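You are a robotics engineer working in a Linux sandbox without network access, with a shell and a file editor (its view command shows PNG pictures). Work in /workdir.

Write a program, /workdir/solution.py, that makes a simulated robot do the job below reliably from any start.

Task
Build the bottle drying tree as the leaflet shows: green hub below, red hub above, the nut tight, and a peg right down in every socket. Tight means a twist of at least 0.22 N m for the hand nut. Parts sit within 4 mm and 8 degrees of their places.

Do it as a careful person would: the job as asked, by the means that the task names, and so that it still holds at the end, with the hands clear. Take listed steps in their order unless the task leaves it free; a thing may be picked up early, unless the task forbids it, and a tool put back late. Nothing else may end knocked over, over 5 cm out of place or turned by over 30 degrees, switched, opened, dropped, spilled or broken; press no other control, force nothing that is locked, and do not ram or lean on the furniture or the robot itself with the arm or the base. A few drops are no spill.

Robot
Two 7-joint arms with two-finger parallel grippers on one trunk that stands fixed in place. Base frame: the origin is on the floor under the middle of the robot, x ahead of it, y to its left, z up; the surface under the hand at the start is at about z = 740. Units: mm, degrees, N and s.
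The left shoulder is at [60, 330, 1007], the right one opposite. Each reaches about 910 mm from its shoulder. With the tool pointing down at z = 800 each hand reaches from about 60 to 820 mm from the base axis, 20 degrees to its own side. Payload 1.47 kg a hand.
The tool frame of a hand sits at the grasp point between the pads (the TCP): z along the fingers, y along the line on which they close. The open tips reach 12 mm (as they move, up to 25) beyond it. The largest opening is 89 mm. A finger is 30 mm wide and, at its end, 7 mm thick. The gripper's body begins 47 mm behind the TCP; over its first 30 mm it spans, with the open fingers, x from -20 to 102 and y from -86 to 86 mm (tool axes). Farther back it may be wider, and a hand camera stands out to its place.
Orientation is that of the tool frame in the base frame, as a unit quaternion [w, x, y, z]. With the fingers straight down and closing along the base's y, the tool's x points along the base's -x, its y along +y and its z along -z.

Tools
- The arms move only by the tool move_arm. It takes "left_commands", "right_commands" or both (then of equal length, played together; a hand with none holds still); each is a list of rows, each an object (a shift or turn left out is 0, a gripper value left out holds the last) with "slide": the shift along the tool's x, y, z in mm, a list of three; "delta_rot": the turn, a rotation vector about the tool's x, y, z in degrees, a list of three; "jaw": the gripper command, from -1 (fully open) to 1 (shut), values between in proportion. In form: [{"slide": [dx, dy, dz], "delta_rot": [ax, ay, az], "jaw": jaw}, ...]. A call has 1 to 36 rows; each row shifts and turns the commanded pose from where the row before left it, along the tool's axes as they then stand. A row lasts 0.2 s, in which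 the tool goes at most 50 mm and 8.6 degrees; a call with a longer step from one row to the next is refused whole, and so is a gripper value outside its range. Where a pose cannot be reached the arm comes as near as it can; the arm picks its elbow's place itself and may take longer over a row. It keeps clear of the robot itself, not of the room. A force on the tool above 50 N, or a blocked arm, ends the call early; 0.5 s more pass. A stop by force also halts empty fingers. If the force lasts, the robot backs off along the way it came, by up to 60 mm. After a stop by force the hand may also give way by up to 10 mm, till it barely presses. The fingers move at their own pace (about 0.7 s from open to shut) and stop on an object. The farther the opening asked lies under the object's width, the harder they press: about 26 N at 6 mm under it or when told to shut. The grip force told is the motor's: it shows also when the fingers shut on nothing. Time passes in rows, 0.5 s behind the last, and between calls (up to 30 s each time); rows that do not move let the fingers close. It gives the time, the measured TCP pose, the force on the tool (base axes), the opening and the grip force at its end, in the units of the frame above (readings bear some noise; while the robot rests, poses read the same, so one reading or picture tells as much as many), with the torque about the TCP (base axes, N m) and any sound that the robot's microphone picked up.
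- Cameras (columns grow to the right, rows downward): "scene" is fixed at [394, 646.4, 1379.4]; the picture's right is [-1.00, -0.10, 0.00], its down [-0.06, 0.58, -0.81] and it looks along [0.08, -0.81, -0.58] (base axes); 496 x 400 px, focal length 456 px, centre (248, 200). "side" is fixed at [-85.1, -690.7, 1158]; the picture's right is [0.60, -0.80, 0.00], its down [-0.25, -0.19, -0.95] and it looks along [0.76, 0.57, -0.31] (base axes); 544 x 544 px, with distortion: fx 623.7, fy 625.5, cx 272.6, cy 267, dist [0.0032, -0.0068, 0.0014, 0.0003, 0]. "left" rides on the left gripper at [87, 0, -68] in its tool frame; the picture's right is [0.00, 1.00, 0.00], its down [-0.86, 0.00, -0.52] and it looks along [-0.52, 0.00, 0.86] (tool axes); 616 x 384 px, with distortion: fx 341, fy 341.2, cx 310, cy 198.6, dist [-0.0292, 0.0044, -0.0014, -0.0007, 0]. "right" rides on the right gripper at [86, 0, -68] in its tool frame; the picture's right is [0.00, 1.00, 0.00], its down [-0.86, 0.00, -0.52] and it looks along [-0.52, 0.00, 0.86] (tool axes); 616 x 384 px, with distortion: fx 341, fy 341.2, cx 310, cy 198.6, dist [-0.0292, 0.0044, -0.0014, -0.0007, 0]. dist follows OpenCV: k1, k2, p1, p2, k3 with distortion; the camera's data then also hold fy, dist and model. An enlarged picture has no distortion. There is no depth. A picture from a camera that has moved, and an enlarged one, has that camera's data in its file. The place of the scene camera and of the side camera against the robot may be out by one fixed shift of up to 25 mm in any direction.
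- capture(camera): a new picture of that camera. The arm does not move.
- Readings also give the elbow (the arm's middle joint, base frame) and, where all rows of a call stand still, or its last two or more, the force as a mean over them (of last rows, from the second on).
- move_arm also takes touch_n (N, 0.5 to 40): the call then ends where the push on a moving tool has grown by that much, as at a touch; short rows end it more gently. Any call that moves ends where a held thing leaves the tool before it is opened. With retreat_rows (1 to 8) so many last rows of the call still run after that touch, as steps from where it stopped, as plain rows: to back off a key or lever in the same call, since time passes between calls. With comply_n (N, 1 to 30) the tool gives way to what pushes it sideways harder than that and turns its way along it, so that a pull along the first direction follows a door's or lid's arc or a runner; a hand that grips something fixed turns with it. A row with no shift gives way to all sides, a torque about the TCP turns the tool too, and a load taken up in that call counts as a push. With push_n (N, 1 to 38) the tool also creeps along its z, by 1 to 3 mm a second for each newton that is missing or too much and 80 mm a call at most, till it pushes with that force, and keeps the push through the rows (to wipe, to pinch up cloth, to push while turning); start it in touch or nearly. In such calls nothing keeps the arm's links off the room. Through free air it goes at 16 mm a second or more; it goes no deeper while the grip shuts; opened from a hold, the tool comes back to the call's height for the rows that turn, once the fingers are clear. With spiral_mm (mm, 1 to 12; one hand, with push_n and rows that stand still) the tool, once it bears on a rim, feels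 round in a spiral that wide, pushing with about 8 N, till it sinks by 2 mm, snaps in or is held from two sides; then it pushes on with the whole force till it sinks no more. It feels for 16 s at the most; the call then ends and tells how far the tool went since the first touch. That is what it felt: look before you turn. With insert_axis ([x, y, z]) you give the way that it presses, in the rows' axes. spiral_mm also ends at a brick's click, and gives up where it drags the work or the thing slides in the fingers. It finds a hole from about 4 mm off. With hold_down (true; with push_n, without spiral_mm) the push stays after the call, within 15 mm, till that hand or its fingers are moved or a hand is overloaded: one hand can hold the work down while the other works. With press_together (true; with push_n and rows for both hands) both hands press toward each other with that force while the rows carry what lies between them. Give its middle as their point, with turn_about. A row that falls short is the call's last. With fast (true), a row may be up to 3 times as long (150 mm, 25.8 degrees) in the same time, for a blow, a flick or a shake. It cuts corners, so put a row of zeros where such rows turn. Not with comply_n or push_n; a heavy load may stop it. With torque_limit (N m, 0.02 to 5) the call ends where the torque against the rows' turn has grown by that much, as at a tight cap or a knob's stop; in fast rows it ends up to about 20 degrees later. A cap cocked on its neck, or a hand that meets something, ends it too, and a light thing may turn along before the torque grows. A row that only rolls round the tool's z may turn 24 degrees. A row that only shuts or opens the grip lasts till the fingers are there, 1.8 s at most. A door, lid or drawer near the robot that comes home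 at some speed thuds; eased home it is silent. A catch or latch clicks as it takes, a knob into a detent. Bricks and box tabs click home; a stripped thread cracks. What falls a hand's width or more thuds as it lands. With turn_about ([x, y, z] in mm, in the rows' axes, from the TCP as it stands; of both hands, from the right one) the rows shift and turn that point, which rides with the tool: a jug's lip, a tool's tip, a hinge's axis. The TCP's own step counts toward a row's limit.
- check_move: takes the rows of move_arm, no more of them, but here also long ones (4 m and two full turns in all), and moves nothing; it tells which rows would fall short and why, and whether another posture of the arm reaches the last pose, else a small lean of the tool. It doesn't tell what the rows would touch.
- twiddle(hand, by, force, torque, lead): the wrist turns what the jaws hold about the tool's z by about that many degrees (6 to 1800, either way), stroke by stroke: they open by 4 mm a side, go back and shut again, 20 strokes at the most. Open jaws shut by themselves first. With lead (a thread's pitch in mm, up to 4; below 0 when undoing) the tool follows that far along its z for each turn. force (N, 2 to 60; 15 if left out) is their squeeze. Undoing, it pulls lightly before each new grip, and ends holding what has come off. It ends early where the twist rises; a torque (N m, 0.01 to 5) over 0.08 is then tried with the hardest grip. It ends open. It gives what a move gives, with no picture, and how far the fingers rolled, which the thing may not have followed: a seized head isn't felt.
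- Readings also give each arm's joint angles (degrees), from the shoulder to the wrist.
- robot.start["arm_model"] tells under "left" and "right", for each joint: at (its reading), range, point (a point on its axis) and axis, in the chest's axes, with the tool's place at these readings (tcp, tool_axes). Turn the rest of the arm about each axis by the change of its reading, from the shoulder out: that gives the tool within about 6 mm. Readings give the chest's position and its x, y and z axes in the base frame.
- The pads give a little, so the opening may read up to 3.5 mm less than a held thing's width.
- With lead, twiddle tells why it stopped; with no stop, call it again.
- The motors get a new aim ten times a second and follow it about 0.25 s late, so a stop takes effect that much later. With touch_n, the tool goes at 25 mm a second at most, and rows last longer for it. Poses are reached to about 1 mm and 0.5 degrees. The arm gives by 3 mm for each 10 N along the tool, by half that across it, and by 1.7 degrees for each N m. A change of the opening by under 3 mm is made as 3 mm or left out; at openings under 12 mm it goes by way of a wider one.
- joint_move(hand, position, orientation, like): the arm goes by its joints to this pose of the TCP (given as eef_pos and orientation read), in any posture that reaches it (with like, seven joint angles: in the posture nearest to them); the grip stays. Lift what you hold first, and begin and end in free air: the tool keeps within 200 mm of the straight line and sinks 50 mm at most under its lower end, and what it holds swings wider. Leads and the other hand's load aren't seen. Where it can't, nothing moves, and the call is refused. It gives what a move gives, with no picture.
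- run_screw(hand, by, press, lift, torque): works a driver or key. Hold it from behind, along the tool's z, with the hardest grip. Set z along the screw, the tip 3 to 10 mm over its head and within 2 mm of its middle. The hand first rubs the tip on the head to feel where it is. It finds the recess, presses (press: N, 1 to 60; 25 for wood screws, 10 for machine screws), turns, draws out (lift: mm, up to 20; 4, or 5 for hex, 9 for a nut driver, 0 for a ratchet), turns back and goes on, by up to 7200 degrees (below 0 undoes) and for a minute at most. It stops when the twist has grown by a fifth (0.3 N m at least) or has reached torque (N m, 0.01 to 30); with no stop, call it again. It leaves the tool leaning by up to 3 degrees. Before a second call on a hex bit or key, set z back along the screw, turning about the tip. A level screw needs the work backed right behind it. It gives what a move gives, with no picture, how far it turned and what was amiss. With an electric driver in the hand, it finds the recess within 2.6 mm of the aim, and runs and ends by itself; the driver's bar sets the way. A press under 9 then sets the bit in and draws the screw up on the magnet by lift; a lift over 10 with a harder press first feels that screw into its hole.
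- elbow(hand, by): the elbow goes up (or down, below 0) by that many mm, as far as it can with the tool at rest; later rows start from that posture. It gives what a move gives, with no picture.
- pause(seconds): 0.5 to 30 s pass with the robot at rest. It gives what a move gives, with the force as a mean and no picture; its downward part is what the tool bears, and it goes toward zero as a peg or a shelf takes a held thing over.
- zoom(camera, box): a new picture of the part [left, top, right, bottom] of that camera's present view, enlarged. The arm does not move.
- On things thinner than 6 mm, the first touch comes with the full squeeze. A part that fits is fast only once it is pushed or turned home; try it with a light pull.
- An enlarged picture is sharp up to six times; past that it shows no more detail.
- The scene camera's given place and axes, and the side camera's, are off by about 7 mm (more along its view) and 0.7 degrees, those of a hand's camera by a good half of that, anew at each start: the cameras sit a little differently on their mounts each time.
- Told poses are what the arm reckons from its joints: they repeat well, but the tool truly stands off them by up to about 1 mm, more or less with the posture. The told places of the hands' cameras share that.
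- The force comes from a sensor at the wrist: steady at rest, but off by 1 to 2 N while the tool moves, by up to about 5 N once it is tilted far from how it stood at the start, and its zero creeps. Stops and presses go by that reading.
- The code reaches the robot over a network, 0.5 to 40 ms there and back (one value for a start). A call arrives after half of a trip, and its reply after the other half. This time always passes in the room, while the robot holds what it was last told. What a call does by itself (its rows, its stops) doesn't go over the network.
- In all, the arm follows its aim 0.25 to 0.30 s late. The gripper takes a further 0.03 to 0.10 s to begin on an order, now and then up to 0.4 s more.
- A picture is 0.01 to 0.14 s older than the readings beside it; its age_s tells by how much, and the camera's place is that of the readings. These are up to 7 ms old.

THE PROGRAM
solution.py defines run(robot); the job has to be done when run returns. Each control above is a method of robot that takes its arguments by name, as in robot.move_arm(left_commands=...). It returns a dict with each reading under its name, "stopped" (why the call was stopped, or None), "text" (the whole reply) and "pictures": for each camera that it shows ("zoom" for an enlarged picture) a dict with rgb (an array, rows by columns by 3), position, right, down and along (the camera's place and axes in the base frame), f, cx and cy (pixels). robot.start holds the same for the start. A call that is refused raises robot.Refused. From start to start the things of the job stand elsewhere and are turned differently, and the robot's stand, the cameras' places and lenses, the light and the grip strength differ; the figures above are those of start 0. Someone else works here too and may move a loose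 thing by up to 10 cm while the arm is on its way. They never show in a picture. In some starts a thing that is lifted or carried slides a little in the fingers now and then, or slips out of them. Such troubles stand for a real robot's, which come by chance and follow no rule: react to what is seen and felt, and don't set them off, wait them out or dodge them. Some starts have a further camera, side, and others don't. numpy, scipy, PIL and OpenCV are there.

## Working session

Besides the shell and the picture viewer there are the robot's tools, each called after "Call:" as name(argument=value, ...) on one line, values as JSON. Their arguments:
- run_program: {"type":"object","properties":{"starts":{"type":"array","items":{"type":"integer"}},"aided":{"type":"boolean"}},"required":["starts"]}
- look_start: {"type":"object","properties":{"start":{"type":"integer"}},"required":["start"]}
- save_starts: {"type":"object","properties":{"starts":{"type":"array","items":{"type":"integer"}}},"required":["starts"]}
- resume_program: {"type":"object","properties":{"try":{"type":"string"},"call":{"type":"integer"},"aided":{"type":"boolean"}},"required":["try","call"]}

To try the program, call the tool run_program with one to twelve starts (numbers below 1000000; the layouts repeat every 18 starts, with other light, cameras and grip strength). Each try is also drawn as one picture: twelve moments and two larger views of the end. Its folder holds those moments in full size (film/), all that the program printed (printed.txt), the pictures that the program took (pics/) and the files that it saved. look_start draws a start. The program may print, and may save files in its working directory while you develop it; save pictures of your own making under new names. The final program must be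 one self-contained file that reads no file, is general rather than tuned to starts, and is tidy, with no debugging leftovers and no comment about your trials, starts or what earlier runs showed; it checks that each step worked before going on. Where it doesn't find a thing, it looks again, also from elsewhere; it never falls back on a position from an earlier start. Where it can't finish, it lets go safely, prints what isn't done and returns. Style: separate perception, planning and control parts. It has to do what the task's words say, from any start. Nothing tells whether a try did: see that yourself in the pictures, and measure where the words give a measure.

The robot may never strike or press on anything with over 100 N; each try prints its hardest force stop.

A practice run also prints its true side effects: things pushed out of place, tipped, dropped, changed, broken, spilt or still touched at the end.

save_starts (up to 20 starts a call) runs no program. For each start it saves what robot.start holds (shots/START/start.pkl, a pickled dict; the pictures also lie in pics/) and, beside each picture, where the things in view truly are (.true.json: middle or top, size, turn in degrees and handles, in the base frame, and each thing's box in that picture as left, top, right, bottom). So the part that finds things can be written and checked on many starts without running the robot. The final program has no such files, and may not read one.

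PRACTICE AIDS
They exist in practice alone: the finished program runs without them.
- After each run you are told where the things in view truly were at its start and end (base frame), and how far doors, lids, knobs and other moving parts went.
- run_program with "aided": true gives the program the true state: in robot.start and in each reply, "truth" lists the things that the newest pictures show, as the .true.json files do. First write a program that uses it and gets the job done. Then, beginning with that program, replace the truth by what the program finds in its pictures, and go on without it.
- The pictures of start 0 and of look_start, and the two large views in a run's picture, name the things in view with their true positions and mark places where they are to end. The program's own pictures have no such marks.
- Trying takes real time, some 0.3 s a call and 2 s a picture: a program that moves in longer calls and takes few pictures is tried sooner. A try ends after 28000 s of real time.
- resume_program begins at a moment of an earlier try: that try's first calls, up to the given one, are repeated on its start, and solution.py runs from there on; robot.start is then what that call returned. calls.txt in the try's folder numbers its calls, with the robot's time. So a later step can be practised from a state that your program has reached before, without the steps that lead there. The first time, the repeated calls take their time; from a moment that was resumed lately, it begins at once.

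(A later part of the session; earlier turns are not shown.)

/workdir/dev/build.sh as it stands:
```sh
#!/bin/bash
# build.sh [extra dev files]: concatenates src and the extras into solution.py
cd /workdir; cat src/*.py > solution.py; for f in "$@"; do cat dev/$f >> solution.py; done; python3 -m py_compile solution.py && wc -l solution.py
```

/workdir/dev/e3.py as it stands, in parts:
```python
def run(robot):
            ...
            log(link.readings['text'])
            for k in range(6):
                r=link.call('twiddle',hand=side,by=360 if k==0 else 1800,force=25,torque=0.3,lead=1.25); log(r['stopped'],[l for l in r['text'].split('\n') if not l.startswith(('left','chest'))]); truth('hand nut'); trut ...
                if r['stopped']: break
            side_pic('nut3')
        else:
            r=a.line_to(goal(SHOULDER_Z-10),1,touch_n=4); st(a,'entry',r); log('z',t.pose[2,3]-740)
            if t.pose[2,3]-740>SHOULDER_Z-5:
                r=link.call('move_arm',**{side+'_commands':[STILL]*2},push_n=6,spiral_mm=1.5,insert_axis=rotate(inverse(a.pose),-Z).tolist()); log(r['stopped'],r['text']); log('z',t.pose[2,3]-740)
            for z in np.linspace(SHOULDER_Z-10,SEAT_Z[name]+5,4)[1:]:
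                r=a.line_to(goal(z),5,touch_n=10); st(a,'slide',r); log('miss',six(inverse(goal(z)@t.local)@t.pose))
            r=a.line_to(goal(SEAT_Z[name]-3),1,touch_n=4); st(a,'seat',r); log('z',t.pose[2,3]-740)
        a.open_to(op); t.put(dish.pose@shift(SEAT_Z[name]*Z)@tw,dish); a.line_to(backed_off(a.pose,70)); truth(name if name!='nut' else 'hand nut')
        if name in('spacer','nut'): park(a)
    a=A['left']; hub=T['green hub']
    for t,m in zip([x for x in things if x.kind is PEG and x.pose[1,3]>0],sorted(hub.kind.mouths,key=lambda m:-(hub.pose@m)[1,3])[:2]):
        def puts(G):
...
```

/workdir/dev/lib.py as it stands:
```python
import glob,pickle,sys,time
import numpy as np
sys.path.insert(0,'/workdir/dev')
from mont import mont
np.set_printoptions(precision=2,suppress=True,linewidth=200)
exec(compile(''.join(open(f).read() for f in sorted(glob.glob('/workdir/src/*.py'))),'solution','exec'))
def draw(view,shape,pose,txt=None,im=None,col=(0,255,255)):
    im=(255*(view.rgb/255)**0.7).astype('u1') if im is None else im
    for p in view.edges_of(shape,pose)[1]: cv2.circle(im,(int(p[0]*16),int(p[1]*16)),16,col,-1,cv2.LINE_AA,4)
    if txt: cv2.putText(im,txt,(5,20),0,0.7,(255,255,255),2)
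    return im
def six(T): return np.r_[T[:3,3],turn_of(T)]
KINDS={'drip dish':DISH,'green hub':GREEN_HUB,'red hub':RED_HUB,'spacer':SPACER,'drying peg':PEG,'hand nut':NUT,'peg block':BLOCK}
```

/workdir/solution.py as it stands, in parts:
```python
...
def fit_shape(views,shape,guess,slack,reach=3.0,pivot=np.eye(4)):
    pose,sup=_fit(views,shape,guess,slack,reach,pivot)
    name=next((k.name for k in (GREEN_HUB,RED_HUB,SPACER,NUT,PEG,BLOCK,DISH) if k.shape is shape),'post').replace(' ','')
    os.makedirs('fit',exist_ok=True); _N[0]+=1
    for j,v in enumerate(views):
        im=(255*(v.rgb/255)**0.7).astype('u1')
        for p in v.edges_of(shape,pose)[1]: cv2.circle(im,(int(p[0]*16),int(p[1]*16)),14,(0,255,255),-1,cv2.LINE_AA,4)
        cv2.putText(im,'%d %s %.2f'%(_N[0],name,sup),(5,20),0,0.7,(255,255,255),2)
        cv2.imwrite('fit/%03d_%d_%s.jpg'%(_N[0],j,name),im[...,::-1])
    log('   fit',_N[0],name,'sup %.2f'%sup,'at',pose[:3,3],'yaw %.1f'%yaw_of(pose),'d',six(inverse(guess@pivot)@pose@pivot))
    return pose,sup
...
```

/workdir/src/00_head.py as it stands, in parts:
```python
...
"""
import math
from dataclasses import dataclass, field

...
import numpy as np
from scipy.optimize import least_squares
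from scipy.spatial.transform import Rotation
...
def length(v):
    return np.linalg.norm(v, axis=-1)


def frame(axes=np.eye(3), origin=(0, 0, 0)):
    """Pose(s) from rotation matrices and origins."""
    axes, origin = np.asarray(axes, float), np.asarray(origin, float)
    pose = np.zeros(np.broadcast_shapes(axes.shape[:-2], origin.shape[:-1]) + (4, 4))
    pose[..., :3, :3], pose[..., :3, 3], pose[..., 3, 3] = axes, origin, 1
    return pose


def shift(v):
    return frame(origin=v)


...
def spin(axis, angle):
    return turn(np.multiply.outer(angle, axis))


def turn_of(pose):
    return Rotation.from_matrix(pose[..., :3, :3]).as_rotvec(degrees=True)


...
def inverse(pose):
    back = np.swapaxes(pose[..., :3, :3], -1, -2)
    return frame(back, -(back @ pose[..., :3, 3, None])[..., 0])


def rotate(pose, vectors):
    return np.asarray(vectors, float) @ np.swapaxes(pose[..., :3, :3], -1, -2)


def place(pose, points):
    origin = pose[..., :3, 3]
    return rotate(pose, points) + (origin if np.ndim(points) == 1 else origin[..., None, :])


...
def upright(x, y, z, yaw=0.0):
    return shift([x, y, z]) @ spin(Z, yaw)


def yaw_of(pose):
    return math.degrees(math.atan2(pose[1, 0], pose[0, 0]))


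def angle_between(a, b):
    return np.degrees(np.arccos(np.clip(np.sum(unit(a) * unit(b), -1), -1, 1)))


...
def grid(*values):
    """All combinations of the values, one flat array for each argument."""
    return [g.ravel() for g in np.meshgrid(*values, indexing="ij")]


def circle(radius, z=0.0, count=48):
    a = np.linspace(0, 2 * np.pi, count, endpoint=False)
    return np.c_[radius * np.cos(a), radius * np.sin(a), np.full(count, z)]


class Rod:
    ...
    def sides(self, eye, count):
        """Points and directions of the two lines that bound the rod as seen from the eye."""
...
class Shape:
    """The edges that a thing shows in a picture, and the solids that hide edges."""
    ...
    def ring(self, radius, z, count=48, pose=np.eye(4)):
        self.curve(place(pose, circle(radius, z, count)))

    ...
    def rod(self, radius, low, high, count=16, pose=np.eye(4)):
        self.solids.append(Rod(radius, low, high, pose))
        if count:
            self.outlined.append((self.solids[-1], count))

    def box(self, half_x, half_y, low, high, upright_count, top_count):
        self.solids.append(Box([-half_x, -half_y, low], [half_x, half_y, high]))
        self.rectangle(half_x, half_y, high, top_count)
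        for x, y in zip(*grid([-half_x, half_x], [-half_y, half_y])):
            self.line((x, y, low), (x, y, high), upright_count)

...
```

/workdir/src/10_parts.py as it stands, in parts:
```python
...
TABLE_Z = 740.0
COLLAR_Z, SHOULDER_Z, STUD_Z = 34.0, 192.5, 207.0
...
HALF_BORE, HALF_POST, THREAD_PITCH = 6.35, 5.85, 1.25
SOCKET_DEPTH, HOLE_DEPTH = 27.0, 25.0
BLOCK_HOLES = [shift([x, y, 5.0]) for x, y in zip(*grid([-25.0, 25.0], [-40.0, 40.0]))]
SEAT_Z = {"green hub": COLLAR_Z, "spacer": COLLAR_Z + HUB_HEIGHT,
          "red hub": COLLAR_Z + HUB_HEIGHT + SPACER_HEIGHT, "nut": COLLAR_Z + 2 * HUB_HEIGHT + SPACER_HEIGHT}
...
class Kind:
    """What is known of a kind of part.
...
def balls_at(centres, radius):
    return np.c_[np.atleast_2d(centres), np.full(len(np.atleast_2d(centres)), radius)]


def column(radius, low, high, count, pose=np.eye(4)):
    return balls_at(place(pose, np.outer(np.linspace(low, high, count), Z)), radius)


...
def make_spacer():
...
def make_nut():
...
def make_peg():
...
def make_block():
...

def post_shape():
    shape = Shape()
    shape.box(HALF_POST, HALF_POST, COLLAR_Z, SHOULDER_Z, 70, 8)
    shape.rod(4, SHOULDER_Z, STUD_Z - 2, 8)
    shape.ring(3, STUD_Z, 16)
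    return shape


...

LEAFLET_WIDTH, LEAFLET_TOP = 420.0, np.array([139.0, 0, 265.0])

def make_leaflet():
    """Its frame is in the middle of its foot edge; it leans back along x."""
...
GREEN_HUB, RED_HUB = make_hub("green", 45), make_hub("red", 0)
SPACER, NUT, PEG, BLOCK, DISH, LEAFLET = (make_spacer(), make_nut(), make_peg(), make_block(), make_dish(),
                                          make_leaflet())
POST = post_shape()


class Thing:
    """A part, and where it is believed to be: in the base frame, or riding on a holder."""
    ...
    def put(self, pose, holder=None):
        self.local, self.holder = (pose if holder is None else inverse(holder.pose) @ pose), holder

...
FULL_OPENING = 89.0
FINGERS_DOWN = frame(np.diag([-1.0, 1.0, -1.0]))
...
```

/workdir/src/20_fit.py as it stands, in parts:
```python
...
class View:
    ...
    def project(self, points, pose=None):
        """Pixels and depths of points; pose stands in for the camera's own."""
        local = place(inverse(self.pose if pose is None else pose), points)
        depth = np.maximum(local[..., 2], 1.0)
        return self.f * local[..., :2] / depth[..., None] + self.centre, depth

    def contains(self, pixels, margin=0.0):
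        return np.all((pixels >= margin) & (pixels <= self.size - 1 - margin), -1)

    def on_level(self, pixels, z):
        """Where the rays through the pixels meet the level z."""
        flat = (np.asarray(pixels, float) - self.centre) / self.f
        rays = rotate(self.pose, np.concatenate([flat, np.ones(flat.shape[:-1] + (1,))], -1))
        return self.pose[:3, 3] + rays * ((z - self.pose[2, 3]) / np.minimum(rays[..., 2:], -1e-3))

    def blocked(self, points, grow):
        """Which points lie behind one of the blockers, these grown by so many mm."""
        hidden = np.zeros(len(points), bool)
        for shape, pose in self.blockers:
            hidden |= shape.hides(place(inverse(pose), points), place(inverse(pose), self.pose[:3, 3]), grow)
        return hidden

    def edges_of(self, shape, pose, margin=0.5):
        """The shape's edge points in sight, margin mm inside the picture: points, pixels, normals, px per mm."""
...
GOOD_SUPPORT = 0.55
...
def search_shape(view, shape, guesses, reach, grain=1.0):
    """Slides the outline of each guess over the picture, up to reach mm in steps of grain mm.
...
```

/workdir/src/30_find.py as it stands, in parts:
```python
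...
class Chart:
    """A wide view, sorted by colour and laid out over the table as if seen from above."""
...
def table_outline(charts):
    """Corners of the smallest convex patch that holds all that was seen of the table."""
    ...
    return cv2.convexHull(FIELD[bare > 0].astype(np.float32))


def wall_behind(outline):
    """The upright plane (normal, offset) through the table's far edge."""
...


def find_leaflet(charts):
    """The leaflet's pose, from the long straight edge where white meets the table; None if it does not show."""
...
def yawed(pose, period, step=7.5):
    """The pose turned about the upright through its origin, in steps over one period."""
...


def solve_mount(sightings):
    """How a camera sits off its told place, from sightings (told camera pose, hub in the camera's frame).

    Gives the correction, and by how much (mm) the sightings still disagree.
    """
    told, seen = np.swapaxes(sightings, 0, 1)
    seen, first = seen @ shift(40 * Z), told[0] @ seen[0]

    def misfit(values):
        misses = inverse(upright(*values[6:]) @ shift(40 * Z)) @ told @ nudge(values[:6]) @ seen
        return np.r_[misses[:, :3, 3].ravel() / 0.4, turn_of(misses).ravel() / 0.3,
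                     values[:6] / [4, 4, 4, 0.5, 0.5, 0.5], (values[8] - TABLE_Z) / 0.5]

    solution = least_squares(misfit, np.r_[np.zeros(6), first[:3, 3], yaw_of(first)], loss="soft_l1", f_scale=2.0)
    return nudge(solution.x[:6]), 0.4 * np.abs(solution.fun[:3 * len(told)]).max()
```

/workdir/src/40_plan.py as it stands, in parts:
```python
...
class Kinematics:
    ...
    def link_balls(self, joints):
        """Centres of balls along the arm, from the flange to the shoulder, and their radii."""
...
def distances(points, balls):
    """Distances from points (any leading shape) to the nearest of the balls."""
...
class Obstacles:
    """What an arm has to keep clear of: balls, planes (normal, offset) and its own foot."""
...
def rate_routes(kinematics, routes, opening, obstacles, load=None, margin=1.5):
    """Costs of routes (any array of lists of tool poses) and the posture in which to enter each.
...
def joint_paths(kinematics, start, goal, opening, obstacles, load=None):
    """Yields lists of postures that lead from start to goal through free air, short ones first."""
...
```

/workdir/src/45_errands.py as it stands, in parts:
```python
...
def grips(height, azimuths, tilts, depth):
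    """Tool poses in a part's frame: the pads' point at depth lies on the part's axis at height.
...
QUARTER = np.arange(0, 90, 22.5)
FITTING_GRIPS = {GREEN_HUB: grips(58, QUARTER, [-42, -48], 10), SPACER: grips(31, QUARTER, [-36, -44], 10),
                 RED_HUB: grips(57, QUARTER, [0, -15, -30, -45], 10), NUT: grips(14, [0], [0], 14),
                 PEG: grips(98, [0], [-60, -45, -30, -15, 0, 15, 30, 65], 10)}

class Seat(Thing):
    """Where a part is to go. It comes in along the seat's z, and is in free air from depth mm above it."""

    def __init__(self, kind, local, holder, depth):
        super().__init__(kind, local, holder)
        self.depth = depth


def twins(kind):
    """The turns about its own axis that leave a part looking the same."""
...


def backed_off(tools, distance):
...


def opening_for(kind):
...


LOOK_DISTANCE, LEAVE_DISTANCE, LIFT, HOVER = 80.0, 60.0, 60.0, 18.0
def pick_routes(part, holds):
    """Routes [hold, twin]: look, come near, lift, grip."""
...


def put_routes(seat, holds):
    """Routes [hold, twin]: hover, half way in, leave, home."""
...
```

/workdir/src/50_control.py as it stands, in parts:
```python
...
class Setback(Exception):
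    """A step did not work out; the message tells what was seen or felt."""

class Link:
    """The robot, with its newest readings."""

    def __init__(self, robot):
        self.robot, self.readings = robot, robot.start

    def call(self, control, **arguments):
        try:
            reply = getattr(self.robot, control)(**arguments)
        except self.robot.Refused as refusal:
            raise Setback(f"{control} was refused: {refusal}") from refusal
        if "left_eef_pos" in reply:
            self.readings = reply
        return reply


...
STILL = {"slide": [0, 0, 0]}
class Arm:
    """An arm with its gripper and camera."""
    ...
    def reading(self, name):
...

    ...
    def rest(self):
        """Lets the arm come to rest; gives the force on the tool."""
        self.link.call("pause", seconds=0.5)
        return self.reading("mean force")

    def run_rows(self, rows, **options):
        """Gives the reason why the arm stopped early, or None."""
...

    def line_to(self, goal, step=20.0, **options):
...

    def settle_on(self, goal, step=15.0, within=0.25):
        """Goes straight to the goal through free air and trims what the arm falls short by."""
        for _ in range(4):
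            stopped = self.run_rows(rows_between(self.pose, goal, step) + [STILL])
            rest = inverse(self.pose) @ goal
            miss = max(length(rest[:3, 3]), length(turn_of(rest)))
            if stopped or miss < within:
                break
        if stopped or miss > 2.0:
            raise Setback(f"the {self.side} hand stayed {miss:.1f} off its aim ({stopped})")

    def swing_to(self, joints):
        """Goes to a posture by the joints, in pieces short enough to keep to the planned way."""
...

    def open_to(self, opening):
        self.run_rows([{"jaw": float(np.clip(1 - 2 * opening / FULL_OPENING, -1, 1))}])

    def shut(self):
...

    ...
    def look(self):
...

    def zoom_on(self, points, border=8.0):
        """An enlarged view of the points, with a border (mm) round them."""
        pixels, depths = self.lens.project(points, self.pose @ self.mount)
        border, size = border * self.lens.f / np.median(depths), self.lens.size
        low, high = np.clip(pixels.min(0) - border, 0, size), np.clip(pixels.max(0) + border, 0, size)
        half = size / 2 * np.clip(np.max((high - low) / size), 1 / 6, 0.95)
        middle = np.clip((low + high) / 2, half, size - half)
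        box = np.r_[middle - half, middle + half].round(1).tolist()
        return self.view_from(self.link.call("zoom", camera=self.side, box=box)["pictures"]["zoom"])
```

```bash
cd /workdir && cat > src/35_bench.py <<'E'
class Bench:
    """What is believed of the table and of the things on it."""

    def __init__(self):
        self.things, self.outline = [], None

    def planes(self):
        """Until the table has been looked over, all up to above the tallest part counts as taken."""
        return [(Z, TABLE_Z + 225)] if self.outline is None else [(Z, TABLE_Z), wall_behind(self.outline)]

    def all(self, kind):
        return [thing for thing in self.things if thing.kind is kind]

    def one(self, kind):
        return next(iter(self.all(kind)), None)

    def riding_on(self, holder):
        return [thing for thing in self.things if thing.holder is holder]

    def loose(self, kind):
        return [thing for thing in self.all(kind) if thing.holder in [None] + self.all(BLOCK)]

    def forget(self, thing):
        for rider in self.riding_on(thing):
            self.forget(rider)
        self.things.remove(thing)

    def balls(self, without=()):
        return np.vstack([thing.balls() for thing in self.things if thing not in without] + [np.zeros((0, 4))])

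    def inset(self, spot):
        """How far the spot lies inside the table's edge; below 0 also behind the leaflet's foot."""
        inset = cv2.pointPolygonTest(self.outline, tuple(map(float, spot[:2])), True)
        for leaflet in self.all(LEAFLET):
            back, across, _ = place(inverse(leaflet.pose), spot)
            inset = min(inset, max(-back, abs(across) - LEAFLET_WIDTH / 2))
        return inset

    def free_spots(self, without):
        """Places on the table with room all round, nearest to the robot's middle first."""
        spots = np.transpose(grid(np.arange(300, 700, 40.0), np.arange(-400, 440, 40.0), [TABLE_Z]))
        balls = self.balls(without)
        balls[:, 2] = TABLE_Z
        room = np.minimum(distances(spots, balls), [self.inset(spot) for spot in spots])
        order = np.argsort(length(spots[:, :2] - [420, 0]) - 3 * np.minimum(room, 80))
        return spots[order][room[order] > 50]


E
cat >> src/45_errands.py <<'E'
@dataclass
class Errand:
    """An arm takes a part by a hold that also serves to put it in a seat."""
    cost: float
    arm: object = None
    part: Thing = None
    hold: np.ndarray = None
    seat: Seat = None


def plan_errands(arms, obstacles_for, parts, seats, holds):
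    """The cheapest errand for each seat (rows) and part (columns); obstacles_for(arm, without) gives obstacles."""
    table = [[Errand(np.inf) for _ in parts] for _ in seats]
    opening = opening_for(seats[0].kind)
    leaning = (angle_between(holds[:, :3, 2], -Z) / 100) ** 2
    for arm in arms:
        picks = [rate_routes(arm.kinematics, pick_routes(part, holds), opening, obstacles_for(arm, []))[0].min(1)
                 for part in parts]
        usable = np.flatnonzero(np.isfinite(picks).any(0))
        for row, seat in zip(table, seats if len(usable) else []):
            puts = rate_routes(arm.kinematics, put_routes(seat, holds[usable]), opening,
                               obstacles_for(arm, parts if len(parts) == 1 else []))[0].min(1)
            for i, part in enumerate(parts):
                costs = (picks[i] + leaning)[usable] + puts + length(part.pose[:3, 3] - arm.kinematics.shoulder) / 1000
                if costs.min() < row[i].cost:
                    row[i] = Errand(costs.min(), arm, part, holds[usable[costs.argmin()]], seat)
    return table


def share_out(table):
    """One errand for each seat, each with a part of its own, at the least cost in all."""
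    rows, columns = linear_sum_assignment([[min(errand.cost, 100.0) for errand in row] for row in table])
    return [table[i][j] for i, j in zip(rows, columns)]


E
python3 - <<'E'
p='/workdir/src/00_head.py'; s=open(p).read()
s=s.replace('import least_squares','import least_squares, linear_sum_assignment').replace('import math\n','import itertools\nimport math\n')
open(p,'w').write(s)
p='/workdir/src/45_errands.py'; s=open(p).read()
s=s.replace('''

class Seat(''','''SHIFTING_GRIPS = {GREEN_HUB: grips(57, QUARTER, [-45, -25, 0, 25], 10), SPACER: grips(31, QUARTER, [-45, -25, 0, 25], 10),
                  RED_HUB: grips(57, QUARTER, [-45, -25, 0, 25], 10), NUT: grips(16, [0], [-40, -25, -12, 0, 12, 25], 18),
                  PEG: grips(98, [0], [-90, -75, -60, -30, 0, 30, 75, 90], 10)}


class Seat(''')
open(p,'w').write(s)
p='/workdir/src/50_control.py'; s=open(p).read()
s=s.replace('''class Link:''','''class Refusal(Setback):
    """The robot would not make a move."""


class Link:''').replace('raise Setback(f"{control} was refused','raise Refusal(f"{control} was refused')
s=s.replace('''    def zoom_on(self''','''    def sees(self, points):
        """The share of the points that the camera has in its picture."""
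        return self.lens.contains(self.lens.project(points, self.pose @ self.mount)[0]).mean()

    def zoom_on(self''')
open(p,'w').write(s)
E
cat > src/55_crew.py <<'E'
LOOKOUT_Z = TABLE_Z + 390
LOOKOUTS = [(320, 400, 0), (420, 190, 0), (280, 180, -20), (480, 380, 10), (520, 200, -25)]


class Crew:
    """Both arms at the bench; takes them from place to place through free air."""

    def __init__(self, robot, bench):
        link = Link(robot)
        self.arms, self.bench = [Arm(link, "left"), Arm(link, "right")], bench

    def held_by(self, arm):
        return next(iter(self.bench.riding_on(arm)), None)

    def load(self, arm):
        part = self.held_by(arm)
        return part and part.balls(part.local)

    def obstacles(self, arm, without=()):
        other = self.arms[arm is self.arms[0]]
        _, centres, radii = other.kinematics.link_balls(other.joints)
        balls = [self.bench.balls([*without, self.held_by(arm)]), np.c_[centres[0], radii],
                 balls_at(place(other.pose, [20, 0, -70.0]), 110)]
        return Obstacles(np.vstack(balls), self.bench.planes(), column(70, -260, 0, 5, shift(arm.kinematics.shoulder)))

    def travel(self, arm, posture):
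        for refused in range(4):
            paths = joint_paths(arm.kinematics, arm.joints, posture, arm.opening, self.obstacles(arm), self.load(arm))
            path = next(itertools.islice(paths, refused, None), None)
            if path is None:
                return False
            try:
                for step in path:
                    arm.swing_to(step)
            except Refusal:
                continue
            arm.rest()
            return True
        return False

    def enter(self, arm, routes, opening, extra_cost=0.0):
        """Takes the arm to the first pose of the best of the routes; gives that route's number."""
        costs, postures = rate_routes(arm.kinematics, routes, opening, self.obstacles(arm), self.load(arm))
        costs = costs + extra_cost + length(postures - arm.joints) / 800
        for best in np.argsort(costs)[:3]:
            if np.isfinite(costs[best]) and self.travel(arm, postures[best]):
                return best
        raise Setback(f"there is no clear way for the {arm.side} arm")

    def go_to_lookout(self, arm, number=0):
        """The first lookout is also where an arm waits, clear of the work and of the other arm."""
        (x, y, yaw), side = LOOKOUTS[number], np.sign(arm.kinematics.shoulder[1])
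        tool = upright(x, side * y, LOOKOUT_Z, side * yaw) @ FINGERS_DOWN
        if length(arm.pose[:3, 3] - tool[:3, 3]) > 15 or length(turn_of(inverse(tool) @ arm.pose)) > 5:
            self.enter(arm, tool[None, None], arm.opening)
        if not self.held_by(arm) and arm.opening < FULL_OPENING - 5:
            arm.open_to(FULL_OPENING)

    def stand_back(self):
        for arm in sorted(self.arms, key=lambda arm: -arm.pose[1, 3] * arm.kinematics.shoulder[1]):
            self.go_to_lookout(arm)

    def aimed_at(self, arm, point, distance, azimuths, slants):
        """Tool poses in which the camera looks at the point, slanting from the upright by so many degrees."""
        cameras = shift(point) @ spin(Z, azimuths) @ spin(X, 180 + np.asarray(slants)) @ shift(-distance * Z)
        return cameras @ inverse(arm.mount)


E
cat > src/60_scout.py <<'E'
# ======================================================================================
# Perception with the arms: looking the table over, and measuring things from close by
# ======================================================================================

KIT = {DISH: 1, BLOCK: 2, GREEN_HUB: 1, RED_HUB: 1, SPACER: 1, NUT: 1}
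ON_ITS_LEVEL, ANY_WAY = [5, 5, 0.15, 0.05, 0.05, 8], [5, 5, 5, 2, 2, 8]


class Scout:
    """Keeps what is believed of the bench true to what the hand cameras show."""

    def __init__(self, crew):
        self.crew, self.bench, self.calibrated = crew, crew.bench, set()

    def close_up(self, arm, thing, border):
        """An enlarged view of a thing, which knows what else stands in the line of sight."""
        view = arm.zoom_on(thing.balls()[:, :3], border + thing.kind.balls[:, 3].max())
        view.blockers += [(other.kind.shape, other.pose) for other in self.bench.things
                          if other not in (thing, thing.holder) and other.kind is not DISH]
        return view

    def sight(self, arm, thing, slack=ON_ITS_LEVEL, reach=20.0):
        """The pose of a thing that stands within reach mm of where it is believed to, or None."""
        if arm.sees(thing.balls()[:, :3]) < 0.7:
            return None
        kind, view = thing.kind, self.close_up(arm, thing, reach)
        guesses = thing.pose[None] if kind in (DISH, PEG) else yawed(thing.pose, kind.period)
        pose, support = recognise(view, kind.shape, guesses, slack if arm in self.calibrated else ANY_WAY, reach,
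                                  1.0 if kind.width < 50 else 2.0)
        return pose if support > GOOD_SUPPORT else None

    def survey(self):
        """Finds all that stands on the table, from more lookouts for as long as something is missing."""
        self.crew.stand_back()
        charts, found = [], []
        for number, arm in itertools.product(range(len(LOOKOUTS)), self.crew.arms):
            self.crew.go_to_lookout(arm, number)
            charts.append(Chart(arm.look()))
            for kind in KIT:
                self.find_in(charts[-1], arm, kind, found)
            if len(charts) >= 4:
                self.map_surroundings(charts)
                if self.bench.one(LEAFLET) and not self.missing(found):
                    break
        self.crew.stand_back()
        if self.missing(found):
            raise Setback("not found on the table: " + ", ".join(kind.name for kind in self.missing(found)))

    def missing(self, found):
        return [kind for kind, count in KIT.items()
                if sum(thing in found or thing.holder is not None for thing in self.bench.all(kind)) < count]

    def map_surroundings(self, charts):
        self.bench.outline, pose = table_outline(charts), find_leaflet(charts)
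        if pose is not None:
            self.bench.things = [t for t in self.bench.things if t.kind is not LEAFLET] + [Thing(LEAFLET, pose)]

    def find_in(self, chart, arm, kind, found):
        """Takes a close look at each patch of the kind's colour, and adds what it proves to be to found."""
        for spot in chart.spots(kind) if kind in self.missing(found) else []:
            taken = any(length(spot - thing.pose[:3, 3]) < thing.kind.width / 2 + 10 for thing in found)
            if taken or kind not in self.missing(found):
                continue
            known = [thing for thing in self.bench.all(kind) if thing not in found]
            thing = min(known, key=lambda t: length(t.pose[:3, 3] - spot), default=None) or Thing(kind, shift(spot))
            before = thing.pose
            thing.put(frame(before[:3, :3], spot))
            pose = self.sight(arm, thing, reach=20 + kind.width / 8)
            thing.put(before if pose is None else upright(*pose[:2, 3], TABLE_Z, yaw_of(pose)))
            if pose is not None:
                found.append(thing)
                if not known:
                    self.bench.things += [thing] + [Thing(k, local, thing) for k, local in COMES_WITH.get(kind, [])]

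    def calibrate(self, arm):
        """Finds how the camera sits on the hand, by looking at a hub from several sides."""
        hub = min(self.bench.all(GREEN_HUB) + self.bench.all(RED_HUB),
                  key=lambda thing: length(thing.pose[:3, 3] - arm.kinematics.shoulder))
        azimuths, slants = grid(np.arange(0, 360, 20.0), [-5, -30, -50])
        sightings, used = [], []
        for distance in (260, 170, 170, 170, 170, 170):
            tools = self.crew.aimed_at(arm, place(hub.pose, 35 * Z), distance, azimuths, slants)
            alike = sum(np.exp(-length(turn_of(inverse(tool) @ tools)) / 45) for tool in used)
            used.append(tools[self.crew.enter(arm, tools[:, None], arm.opening, 6 * alike)])
            pose = self.sight(arm, hub)
            if pose is None:
                raise Setback(f"the {hub.kind.name} is not where it was")
            camera = arm.pose @ arm.mount
            sightings.append((camera, inverse(camera) @ pose))
        correction, disagreement = solve_mount(sightings)
        if disagreement > 2.5:
            raise Setback(f"the views of the {hub.kind.name} disagree by {disagreement:.1f} mm")
        arm.correction = correction
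        self.calibrated.add(arm)
        self.crew.go_to_lookout(arm)

    def inspect_tree(self):
        """Tells from close by how the square post, and so the whole tree, is turned."""
        dish, red_hub = self.bench.one(DISH), self.bench.one(RED_HUB)
        top = red_hub if red_hub.holder is dish else self.bench.one(POST)
        arm = min(self.crew.arms, key=lambda arm: length(dish.pose[:3, 3] - arm.kinematics.shoulder)
                  + (500 if self.crew.held_by(arm) else 0))
        tools = self.crew.aimed_at(arm, place(dish.pose, SHOULDER_Z * Z), 190, *grid(np.arange(0, 360, 20.0), [-40]))
        self.crew.enter(arm, tools[:, None], arm.opening)
        pose = self.sight(arm, top)
        self.crew.go_to_lookout(arm)
        if pose is None:
            raise Setback(f"the {top.kind.name} does not show where the dish stands")
        pose = pose @ inverse(top.local)
        dish.put(upright(*pose[:2, 3], TABLE_Z, yaw_of(pose)))

    def confirm(self, arm, thing, within=8.0):
        """Measures a thing anew; it has to be close to where it was believed to be."""
        pose = self.sight(arm, thing, reach=12.0)
        if pose is None or np.max(length(thing.balls(pose) - thing.balls())) > within:
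            raise Setback(f"the {thing.kind.name} is not where it was")
        thing.put(pose, thing.holder)

    def pinpoint(self, arm, thing):
        """Measures the post or a hub on it from both sides of the held part, and moves the tree to match."""
        views, middle = [], arm.pose
        for aside in (-28, 28):
            arm.feel_to(middle @ shift(aside * Y))
            arm.rest()
            views.append(self.close_up(arm, thing, 8.0))
        pose, support = fit_shape(views, thing.kind.shape, thing.pose, [3, 3, 0.5, 0.05, 0.05, 3], 4.0)
        if support < GOOD_SUPPORT:
            raise Setback(f"the {thing.kind.name} is not where it was")
        tree = thing.holder
        tree.put(pose @ inverse(thing.local) if thing.kind is POST else shift((pose - thing.pose)[:3, 3]) @ tree.pose)
        thing.put(pose, tree)

    def gauge(self, arm, part):
        """Measures how a part lies in the fingers, where it can slide and tip between the pads."""
        arm.rest()
        if arm.opening < part.kind.width - 8:
            raise Setback(f"the {part.kind.name} is no longer between the fingers")
        view, pads = self.close_up(arm, part, 14.0), inverse(part.local) @ shift(10 * Z)
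        fits = [fit_shape([view], part.kind.shape, part.pose, [3, 0.5, 3, 0.5, 5, 0.5], 3.0, pads)]
        guesses = part.pose @ pads @ spin(Y, np.arange(-30, 31, 3.0)) @ inverse(pads)
        scores, pixels = search_shape(view, part.kind.shape, guesses, 14.0)
        guess = guesses[scores.argmax()]
        guess[:3, 3] = view.at_depth(pixels[scores.argmax()], view.project(guess[:3, 3])[1])
        fits.append(fit_shape([view], part.kind.shape, guess, [6, 1, 6, 0.5, 8, 0.5], 4.0, pads))
        pose, support = fits[fits[1][1] > fits[0][1] + 0.05]
        if support < GOOD_SUPPORT:
            raise Setback(f"the {part.kind.name} does not show in the fingers as it was gripped")
        part.put(pose, arm)


E
cat > src/70_hands.py <<'E'
# ======================================================================================
# Control: taking parts and fitting them
# ======================================================================================

TIGHTENING_TORQUE = 0.3
GIVE = 0.12


class Fitter:
    """The handling steps. One that fails backs the hand out the way it came, and raises a Setback."""

    def __init__(self, crew, scout):
        self.crew, self.scout, self.bench = crew, scout, crew.bench

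    def pick(self, errand):
        arm, part, opening = errand.arm, errand.part, opening_for(errand.part.kind)
        arm.open_to(opening)
        hold = twins(part.kind)[self.crew.enter(arm, pick_routes(part, errand.hold[None])[0], opening)] @ errand.hold
        outside = arm.pose
        try:
            for short in (30, 0):
                self.scout.confirm(arm, part)
                arm.feel_to(backed_off(part.pose @ hold, short))
                arm.rest()
            self.scout.confirm(arm, part, 3.0)
            arm.shut()
            if abs(arm.opening - part.kind.width) > 6:
                raise Setback(f"the fingers shut to {arm.opening:.0f} mm on the {part.kind.name}")
        except Setback:
            arm.open_to(opening)
            arm.line_to(outside, 10)
            raise
        part.put(part.pose, arm)
        arm.feel_to(shift(LIFT * Z) @ arm.pose, 15)

    def hover(self, arm, part, seat):
        """Brings the held part over its seat, and turns the seat to the twin that suits the arm."""
        self.scout.gauge(arm, part)
        routes = put_routes(seat, inverse(part.local)[None])[0]
        seat.local = seat.local @ twins(part.kind)[self.crew.enter(arm, routes, opening_for(part.kind))]

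    def line_up(self, arm, part, seat, landmark):
        """Sets the held part just over the way into its seat, by what the camera shows of both."""
        self.hover(arm, part, seat)
        self.scout.gauge(arm, part)
        self.scout.pinpoint(arm, landmark)
        arm.feel_to(tool_for(part, seat, seat.depth + HOVER / 2))
        self.scout.gauge(arm, part)
        arm.settle_on(tool_for(part, seat, seat.depth + 3))

    def feed(self, arm, part, seat, height, idle, limit, step=1.0):
        """Moves the part down to that height over its seat, giving way to side forces, or till it meets limit N.

        idle is the force on the tool in free air. Gives the height reached.
        """
        for _ in range(12):
            now, side_force = height_over(part, seat), rotate(inverse(seat.pose), arm.rest() - idle)[:2]
            down = min(now - height, 8 * step)
            way = np.r_[GIVE * side_force * (length(side_force) > 1.5), -down]
            stopped = arm.line_to(shift(rotate(seat.pose, way)) @ arm.pose, step, touch_n=limit)
            if height_over(part, seat) > now - 1.0 if stopped else down < 8 * step:
                break
        arm.rest()
        return height_over(part, seat)

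    def withdraw(self, arm, part, seat, why):
        arm.line_to(shift((seat.depth + HOVER - height_over(part, seat)) * seat.pose[:3, 2]) @ arm.pose, 5)
        raise Setback(why)

    def let_go(self, arm, part, pose, holder):
        arm.open_to(opening_for(part.kind))
        part.put(pose, holder)
        arm.line_to(backed_off(arm.pose, LEAVE_DISTANCE), 10)
        arm.rest()

    def set_down(self, arm, part, seat):
        self.hover(arm, part, seat)
        self.scout.gauge(arm, part)
        arm.feel_to(tool_for(part, seat, seat.depth + 5))
        height = self.feed(arm, part, seat, -4, arm.rest(), 3)
        if height > 4:
            self.withdraw(arm, part, seat, f"the {part.kind.name} met something {height:.0f} mm over its place")
        self.let_go(arm, part, seat.pose, seat.holder)

    def slide_on(self, arm, part, seat):
        """Threads a hub or the spacer on the square post and takes it all the way down."""
        self.line_up(arm, part, seat, self.bench.one(POST))
        idle, shoulder = arm.rest(), seat.depth - (STUD_Z - SHOULDER_Z)
        if self.feed(arm, part, seat, shoulder - 8, idle, 4) > shoulder - 4:
            arm.feel_round(-seat.pose[:3, 2], 2.0)
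        if height_over(part, seat) > shoulder - 4:
            self.withdraw(arm, part, seat, f"the {part.kind.name} did not go on the post")
        self.feed(arm, part, seat, 5, idle, 9, 5.0)
        height = self.feed(arm, part, seat, -4, idle, 4)
        if height > 4:
            self.withdraw(arm, part, seat, f"the {part.kind.name} stuck {height:.0f} mm over its seat")
        self.let_go(arm, part, seat.pose, seat.holder)

    def start_nut(self, arm, nut, seat):
        self.line_up(arm, nut, seat, self.bench.one(RED_HUB))
        if self.feed(arm, nut, seat, seat.depth - 8, arm.rest(), 3) > seat.depth - 2:
            arm.feel_round(-Z, 3.0)
        for _ in range(6):
            if arm.twiddle(1800, TIGHTENING_TORQUE, THREAD_PITCH):
                break
        self.let_go(arm, nut, seat.pose, seat.holder)

    def plug_in(self, arm, peg, seat):
        self.line_up(arm, peg, seat, seat.holder)
        idle = arm.rest()
        if self.feed(arm, peg, seat, seat.depth - 4, idle, 3) > seat.depth - 1:
            self.withdraw(arm, peg, seat, "the peg met the socket's rim")
        self.feed(arm, peg, seat, -5, idle, 22, 1.5)
        self.let_go(arm, peg, seat.pose, seat.holder)


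def tool_for(part, seat, height):
    return seat.pose @ shift(height * Z) @ inverse(part.local)


def height_over(part, seat):
    return (inverse(seat.pose) @ part.pose)[2, 3]


E
cat > src/80_task.py <<'E'
# ======================================================================================
# The job
# ======================================================================================

ATTEMPTS = 6


class Job:
    """The leaflet's steps, in their order."""

    def __init__(self, robot):
        self.bench = Bench()
        self.crew = Crew(robot, self.bench)
        self.scout = Scout(self.crew)
        self.fitter = Fitter(self.crew, self.scout)

    def steps(self):
        steps = [(f"the {kind.name} on the post", self.stack, kind) for kind in (GREEN_HUB, SPACER, RED_HUB)]
        steps.append(("the nut tight", self.stack, NUT))
        return steps + [(f"peg {n} in the {hub.name}", self.add_peg, hub) for hub in (GREEN_HUB, RED_HUB) for n in "1234"]

    def take_stock(self):
        """Looks at everything anew."""
        if len(self.scout.calibrated) < 2:
            self.scout.survey()
        for arm in self.crew.arms:
            if arm not in self.scout.calibrated:
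                self.scout.calibrate(arm)
        self.scout.survey()
        self.scout.inspect_tree()

    def fetch(self, kind, seats, wanted):
        """Takes a part of that kind in hand for one of the first few (wanted) seats."""
        for _ in range(3):
            parts = self.bench.loose(kind)
            table = plan_errands(self.crew.arms, self.crew.obstacles, parts, seats, FITTING_GRIPS[kind])
            errands = [errand for errand in share_out(table) if errand.seat in seats[:wanted]]
            if errands:
                errand = max(errands, key=lambda errand: errand.cost)
                self.fitter.pick(errand)
                return errand
            self.bring_near(parts, seats[:wanted])
        raise Setback(f"no hand can take the {kind.name} so as to fit it")

    def bring_near(self, parts, seats):
        """Moves a part to a place from which a hand can take it to one of the seats."""
        kind = parts[0].kind
        for spot in self.bench.free_spots(parts)[:12]:
            stop = Seat(kind, shift(spot), None, 0.0)
            onward = plan_errands(self.crew.arms, self.crew.obstacles, [stop], seats, FITTING_GRIPS[kind])
            errand = share_out(plan_errands(self.crew.arms, self.crew.obstacles, parts, [stop], SHIFTING_GRIPS[kind]))[0]
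            if errand.arm and any(row[0].arm for row in onward):
                self.fitter.pick(errand)
                self.fitter.set_down(errand.arm, errand.part, stop)
                self.crew.stand_back()
                return
        raise Setback(f"no hand can get at the {kind.name}")

    def stack(self, kind):
        seat = Seat(kind, shift(SEAT_Z[kind.name] * Z), self.bench.one(DISH), STUD_Z - SEAT_Z[kind.name])
        errand = self.fetch(kind, [seat], 1)
        (self.fitter.start_nut if kind is NUT else self.fitter.slide_on)(errand.arm, errand.part, seat)

    def empty_sockets(self, hub):
        seats = [Seat(PEG, mouth @ shift(-SOCKET_DEPTH * Z), hub, SOCKET_DEPTH) for mouth in hub.kind.mouths]
        return [seat for seat in seats
                if all(angle_between(peg.local[:3, 2], seat.local[:3, 2]) > 20 for peg in self.bench.riding_on(hub))]

    def add_peg(self, kind):
        now = self.empty_sockets(self.bench.one(kind))
        later = self.empty_sockets(self.bench.one(RED_HUB)) if kind is GREEN_HUB else []
        errand = self.fetch(PEG, now + later, len(now))
        self.fitter.plug_in(errand.arm, errand.part, errand.seat)

    def carry_out(self):
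        steps, up_to_date, setbacks = self.steps(), False, 0
        while steps and setbacks < ATTEMPTS:
            name, action, kind = steps[0]
            try:
                if not up_to_date:
                    self.take_stock()
                action(kind)
                self.crew.stand_back()
                steps, up_to_date, setbacks = steps[1:], True, 0
            except Setback as setback:
                print(f"Setback with {name}: {setback}")
                up_to_date, setbacks = False, setbacks + 1
        return [name for name, _, _ in steps]


def run(robot):
    undone = Job(robot).carry_out()
    print("Not done: " + "; ".join(undone) if undone else "The drying tree is built.")
E
python3 - <<'E'
p='/workdir/src/10_parts.py'; s=open(p).read()
a=s.index('def post_shape'); b=s.index('LEAFLET_WIDTH, LEAF')
s=s[:a]+'''def make_post():
    """Its frame is on the shoulder between the square shank and the threaded stud."""
    shape, stud = Shape(), STUD_Z - SHOULDER_Z
    shape.box(HALF_POST, HALF_POST, COLLAR_Z - SHOULDER_Z, 0, 70, 8)
    shape.rod(4, 0, stud - 2, 8)
    shape.ring(3, stud, 16)
    return Kind("post", shape, np.vstack([column(8.5, -14, -4, 2), column(4.5, 3.5, stud - 4, 2)]), 90, 12.0)


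def make_dish():
    shape = Shape()
    shape.ring(104.5, 29.8, 120)
    shape.ring(100.4, 27.9, 120)
    shape.ring(54.6, 21.6, 60)
    balls = [balls_at(circle(100, 24, 44), 8), balls_at(circle(42, 10, 12), 14), column(20, 16, 16, 1),
             column(8.5, 40, 170, 18)]
    return Kind("dish", shape, np.vstack(balls), 90, 210.0, STUD_Z, ("grey", 102, 26))


'''+s[b:]
s=s.replace('''SPACER, NUT, PEG, BLOCK, DISH, LEAFLET = (make_spacer(), make_nut(), make_peg(), make_block(), make_dish(),
                                          make_leaflet())
POST = post_shape()
''','''SPACER, NUT, PEG, BLOCK = make_spacer(), make_nut(), make_peg(), make_block()
DISH, POST, LEAFLET = make_dish(), make_post(), make_leaflet()
COMES_WITH = {DISH: [(POST, shift(SHOULDER_Z * Z))], BLOCK: [(PEG, hole) for hole in BLOCK_HOLES]}
''')
open(p,'w').write(s)
p='/workdir/src/20_fit.py'; s=open(p).read()
a=s.index('    def on_level'); b=s.index('    def blocked')
s=s[:a]+'''    def at_depth(self, pixel, depth):
        return place(self.pose, np.r_[(pixel - self.centre) / self.f, 1.0] * depth)

    def on_level(self, pixel, z):
        """Where the ray through the pixel meets the level z."""
        drop = self.at_depth(pixel, 1.0)[2] - self.pose[2, 3]
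        return self.at_depth(pixel, (z - self.pose[2, 3]) / min(drop, -1e-3))

'''+s[b:]
open(p,'w').write(s)
p='/workdir/src/50_control.py'; s=open(p).read()
s=s.replace('''    def settle_on(''','''    def feel_to(self, goal, limit=6.0):
        """Goes straight to the goal by a way that ought to be free, and stops at a touch."""
        start = self.pose
        if self.line_to(goal, 5.0, touch_n=limit):
            self.line_to(start, 5.0)
            raise Setback(f"the {self.side} hand touched something on its way")

    def settle_on(''')
s=s.replace('''    def open_to(''','''    def feel_round(self, direction, radius):
        """Presses lightly in that direction and feels round for a hole."""
        self.run_rows([STILL] * 2, push_n=5, spiral_mm=radius, insert_axis=rotate(inverse(self.pose), direction).tolist())
        self.rest()

    def twiddle(self, angle, torque, lead):
        return self.link.call("twiddle", hand=self.side, by=angle, force=25, torque=torque, lead=lead)["stopped"]

    def open_to(''')
open(p,'w').write(s)
E
cat > dev/dbg.py <<'E'

# ---------------- debugging (development only) ----------------
import pickle, time, os, traceback
np.set_printoptions(precision=2,suppress=True,linewidth=200)
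def six(T): return np.r_[T[:3,3],turn_of(T)]
_N=[0]; _CALLS=[0]; _TRUTH={}; _T0=time.time()
def log(*a):
    with open('log.txt','a') as f: print('[%d]'%_CALLS[0],*a,file=f)
_call=Link.call
def _counted(self,control,**k):
    _CALLS[0]+=1
    try: r=_call(self,control,**k)
    except Refusal as e: log('REFUSED',e); raise
    if r.get('stopped'): log('      stop:',control,r['stopped'][:110])
    if control=='twiddle': log('      twiddle',r.get('fingers rolled'),r.get('strokes'),r[k['hand']+'_eef_pos'])
    if 'spiral_mm' in k: log('      SPIRAL',r['text'].split('\n')[-2:])
    if control=='zoom':
        os.makedirs('zoom',exist_ok=True)
    if control in('zoom','capture'): _TRUTH['now']=r.get('truth')
    return r
Link.call=_counted
_fit=fit_shape; _quiet=[0]
def _show(views,shape,pose,sup,guess=None,pivot=np.eye(4)):
    name=next(k.name for k in (GREEN_HUB,RED_HUB,SPACER,NUT,PEG,BLOCK,DISH,POST,LEAFLET) if k.shape is shape)
    os.makedirs('fit',exist_ok=True); _N[0]+=1
    for j,v in enumerate(views):
        im=(255*(v.rgb/255)**0.7).astype('u1')
        for p in v.edges_of(shape,pose)[1]: cv2.circle(im,(int(p[0]*16),int(p[1]*16)),14,(0,255,255),-1,cv2.LINE_AA,4)
        cv2.putText(im,'%d [%d] %s %.2f'%(_N[0],_CALLS[0],name,sup),(5,20),0,0.7,(255,255,255),2)
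        cv2.imwrite('fit/%03d_%d_%s.jpg'%(_N[0],j,name.replace(' ','')),im[...,::-1],[1,80])
    with open('fits.pkl','ab') as f: pickle.dump(dict(n=_N[0],call=_CALLS[0],name=name,pose=pose,sup=sup,guess=guess,pivot=pivot,cams=[v.pose for v in views],tool=views[-1].blockers[0][1],blockers=[(next((k.name for k in (GREEN_HUB,RED_HUB,SPACER,NUT,PEG,BLOCK,DISH,POST,LEAFLET) if k.shape is s),None),p) for s,p in views[-1].blockers]),f)
    log('   fit',_N[0],name,'sup %.2f'%sup,'at',pose[:3,3],'yaw %.1f'%yaw_of(pose),*(['d',six(inverse(guess@pivot)@pose@pivot)] if guess is not None else []))
def fit_shape(views,shape,guess,slack,reach=3.0,pivot=np.eye(4)):
    pose,sup=_fit(views,shape,guess,slack,reach,pivot)
    if not _quiet[0]: _show(views,shape,pose,sup,guess,pivot)
    return pose,sup
_rec=recognise
def recognise(view,shape,guesses,*a,**k):
    _quiet[0]+=1
    try: pose,sup=_rec(view,shape,guesses,*a,**k)
    finally: _quiet[0]-=1
    _show([view],shape,pose,sup,guesses[len(guesses)//2]); return pose,sup
def _name(x):
    if isinstance(x,Arm): return x.side
    if isinstance(x,Thing): return '%s%s'%(x.kind.name,x.pose[:3,3].round())
    if isinstance(x,Kind): return x.name
    if isinstance(x,Errand): return 'errand(%.2f %s %s tilt %.0f)'%(x.cost,x.arm.side,_name(x.part),np.degrees(np.arctan2(x.hold[2,0],-x.hold[2,2])))
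    if isinstance(x,(int,float)): return '%.2f'%x
    if isinstance(x,np.ndarray) and x.shape==(4,4): return str(six(x))
    if isinstance(x,tuple): return ' '.join(map(_name,x))
    return ''
def _trace(owner,names):
    for n in names.split():
        def w(f,n):
            def g(*a,**k):
                if n!='feed': log('>',n,*map(_name,a))
                r=f(*a,**k)
                if n=='feed': log('   feed to %.1f -> %.1f'%(a[4],r),'F',rotate(inverse(a[3].pose),a[1].reading('mean force')-a[5]),'off',six(inverse(a[3].pose)@a[2].pose))
                elif r is not None: log('<',n,_name(r))
                return r
            return g
        if owner is None: globals()[n]=w(globals()[n],n)
        elif hasattr(owner,n): setattr(owner,n,w(getattr(owner,n),n))
_trace(None,'solve_mount'); _trace(Scout,'survey calibrate inspect_tree standing_out'); _trace(Fitter,'pick set_down slide_on start_nut tighten plug_in feed press_home')
_si=Setback.__init__
def _s(self,*a): _si(self,*a); log('SETBACK',*a)
Setback.__init__=_s
_run=run
def run(robot):
    try: _run(robot)
    finally: log('real time %.0f'%(time.time()-_T0))
E
echo "ATTEMPTS=1" > dev/once.py; dev/build.sh dbg.py once.py; cd dev; python3 - <<'E'
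from lib import *
m=frame(np.array([[0,1,0],[-.86,0,-.52],[-.52,0,.86]]).T,[87,0,-68])
for sl in(-30,30): print(sl,(spin(X,180.+sl)@shift(-170*Z)@inverse(m)))
E
```

```text
1672 solution.py
-30 [[ 0.    1.    0.    0.  ]
 [ 1.    0.    0.02 -1.03]
 [ 0.02  0.   -1.   77.13]
 [ 0.    0.    0.    1.  ]]
30 [[  0.     1.     0.     0.  ]
 [  0.48   0.     0.88 -67.31]
 [  0.88   0.    -0.48  37.67]
 [  0.     0.     0.     1.  ]]
```

Call:
run_program(starts=[0], aided=true)

```text
start 0: the program ran to its end; ended at 70 s after 49 calls; force stops 0; side effects: none; picture: runs/009_start0/film.png
truly, at the start (base frame, mm): drip dish middle [566.0, -75.0, 844.0], turned 75.0 degrees; green hub middle [377.0, 53.0, 770.0], turned -39.0 degrees; red hub middle [359.0, -238.0, 770.0], turned 151.0 degrees; spacer middle [571.0, 110.0, 760.0], turned -149.0 degrees; drying peg middle [527.0, 261.0, 805.0], turned -88.0 degrees; drying peg middle [606.0, 264.0, 805.0], turned -88.0 degrees; drying peg middle [528.0, 211.0, 805.0], turned -88.0 degrees; drying peg middle [608.0, 214.0, 805.0], turned -88.0 degrees; drying peg middle [412.0, -383.0, 805.0], turned -105.0 degrees; drying peg middle [490.0, -404.0, 805.0], turned -105.0 degrees; drying peg middle [399.0, -432.0, 805.0], turned -105.0 degrees; drying peg middle [477.0, -452.0, 805.0], turned -105.0 degrees; hand nut middle [502.0, -300.0, 751.0], turned 19.0 degrees; peg block middle [444.0, -418.0, 755.0], turned -105.0 degrees; peg block middle [567.0, 238.0, 755.0], turned -88.0 degrees; leaflet middle [778.0, -366.0, 873.0], turned -108.0 degrees
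truly, at the end (base frame, mm): drip dish middle [566.0, -75.0, 844.0], turned 75.0 degrees; green hub middle [406.0, 11.0, 770.0], turned -36.0 degrees; red hub middle [359.0, -238.0, 770.0], turned 151.0 degrees; spacer middle [571.0, 110.0, 760.0], turned -149.0 degrees; drying peg middle [527.0, 261.0, 805.0], turned -88.0 degrees; drying peg middle [606.0, 264.0, 805.0], turned -88.0 degrees; drying peg middle [528.0, 211.0, 805.0], turned -88.0 degrees; drying peg middle [608.0, 214.0, 805.0], turned -88.0 degrees; drying peg middle [412.0, -383.0, 805.0], turned -105.0 degrees; drying peg middle [490.0, -404.0, 805.0], turned -105.0 degrees; drying peg middle [399.0, -432.0, 805.0], turned -105.0 degrees; drying peg middle [477.0, -452.0, 805.0], turned -105.0 degrees; hand nut middle [502.0, -300.0, 751.0], turned 19.0 degrees; peg block middle [567.0, 238.0, 755.0], turned -88.0 degrees; peg block middle [444.0, -418.0, 755.0], turned -105.0 degrees
Setback with the green hub on the post: the green hub is not where it was
Not done: the green hub on the post; the spacer on the post; the red hub on the post; the nut tight; peg 1 in the green hub; peg 2 in the green hub; peg 3 in the green hub; peg 4 in the green hub; peg 1 in the red hub; peg 2 in the red hub; peg 3 in the red hub; peg 4 in the red hub
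```

```bash
cd /workdir && cut -c1-170 runs/009_start0/log.txt; echo "ATTEMPTS=3" > dev/once.py; dev/build.sh dbg.py once.py
```

```text
[4] > survey 
[14]    fit 1 block sup 0.87 at [568.02 234.94 735.79] yaw -88.2 d [  0.16   2.4   -4.21  -0.11   0.14 -88.23]
[15]    fit 2 green hub sup 0.96 at [376.58  49.94 738.9 ] yaw -38.8 d [ -0.27  -2.06  -1.1   -0.05   0.5  -38.8 ]
[16]    fit 3 spacer sup 0.99 at [570.28 108.3  738.27] yaw 30.8 d [ 0.85  1.44 -1.73  0.08  0.45 30.78]
[18]    fit 4 dish sup 0.70 at [566.38 -73.85 739.85] yaw 0.0 d [12.38 -8.85 -0.15  0.38 -0.63  0.  ]
[19]    fit 5 block sup 0.88 at [ 449.87 -416.83  739.82] yaw 75.4 d [-1.67  0.71 -0.18 -0.65 -0.22 75.39]
[20]    fit 6 red hub sup 0.96 at [ 361.69 -237.71  739.59] yaw -28.2 d [  0.13  -0.37  -0.41  -0.35  -0.2  -28.18]
[21]    fit 7 nut sup 0.68 at [ 501.52 -300.03  746.38] yaw 19.4 d [-4.48 -2.03  6.38 -0.26  0.34 19.37]
[33]    fit 8 leaflet sup 0.68 at [ 690.97 -336.77  741.25] yaw -15.9 d [0.04 3.37 1.25 0.   0.   0.11]
[41] > calibrate  left
[46]    fit 9 green hub sup 0.96 at [374.86  51.36 738.84] yaw -38.9 d [-2.23  0.03 -1.16  0.43  0.26 -0.07]
[49]    fit 10 green hub sup 0.24 at [397.91  31.86 738.87] yaw -8.6 d [27.95 -0.73 -1.13  0.83  0.75 30.24]
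[49] SETBACK the green hub is not where it was
[49] real time 63
1672 solution.py
```

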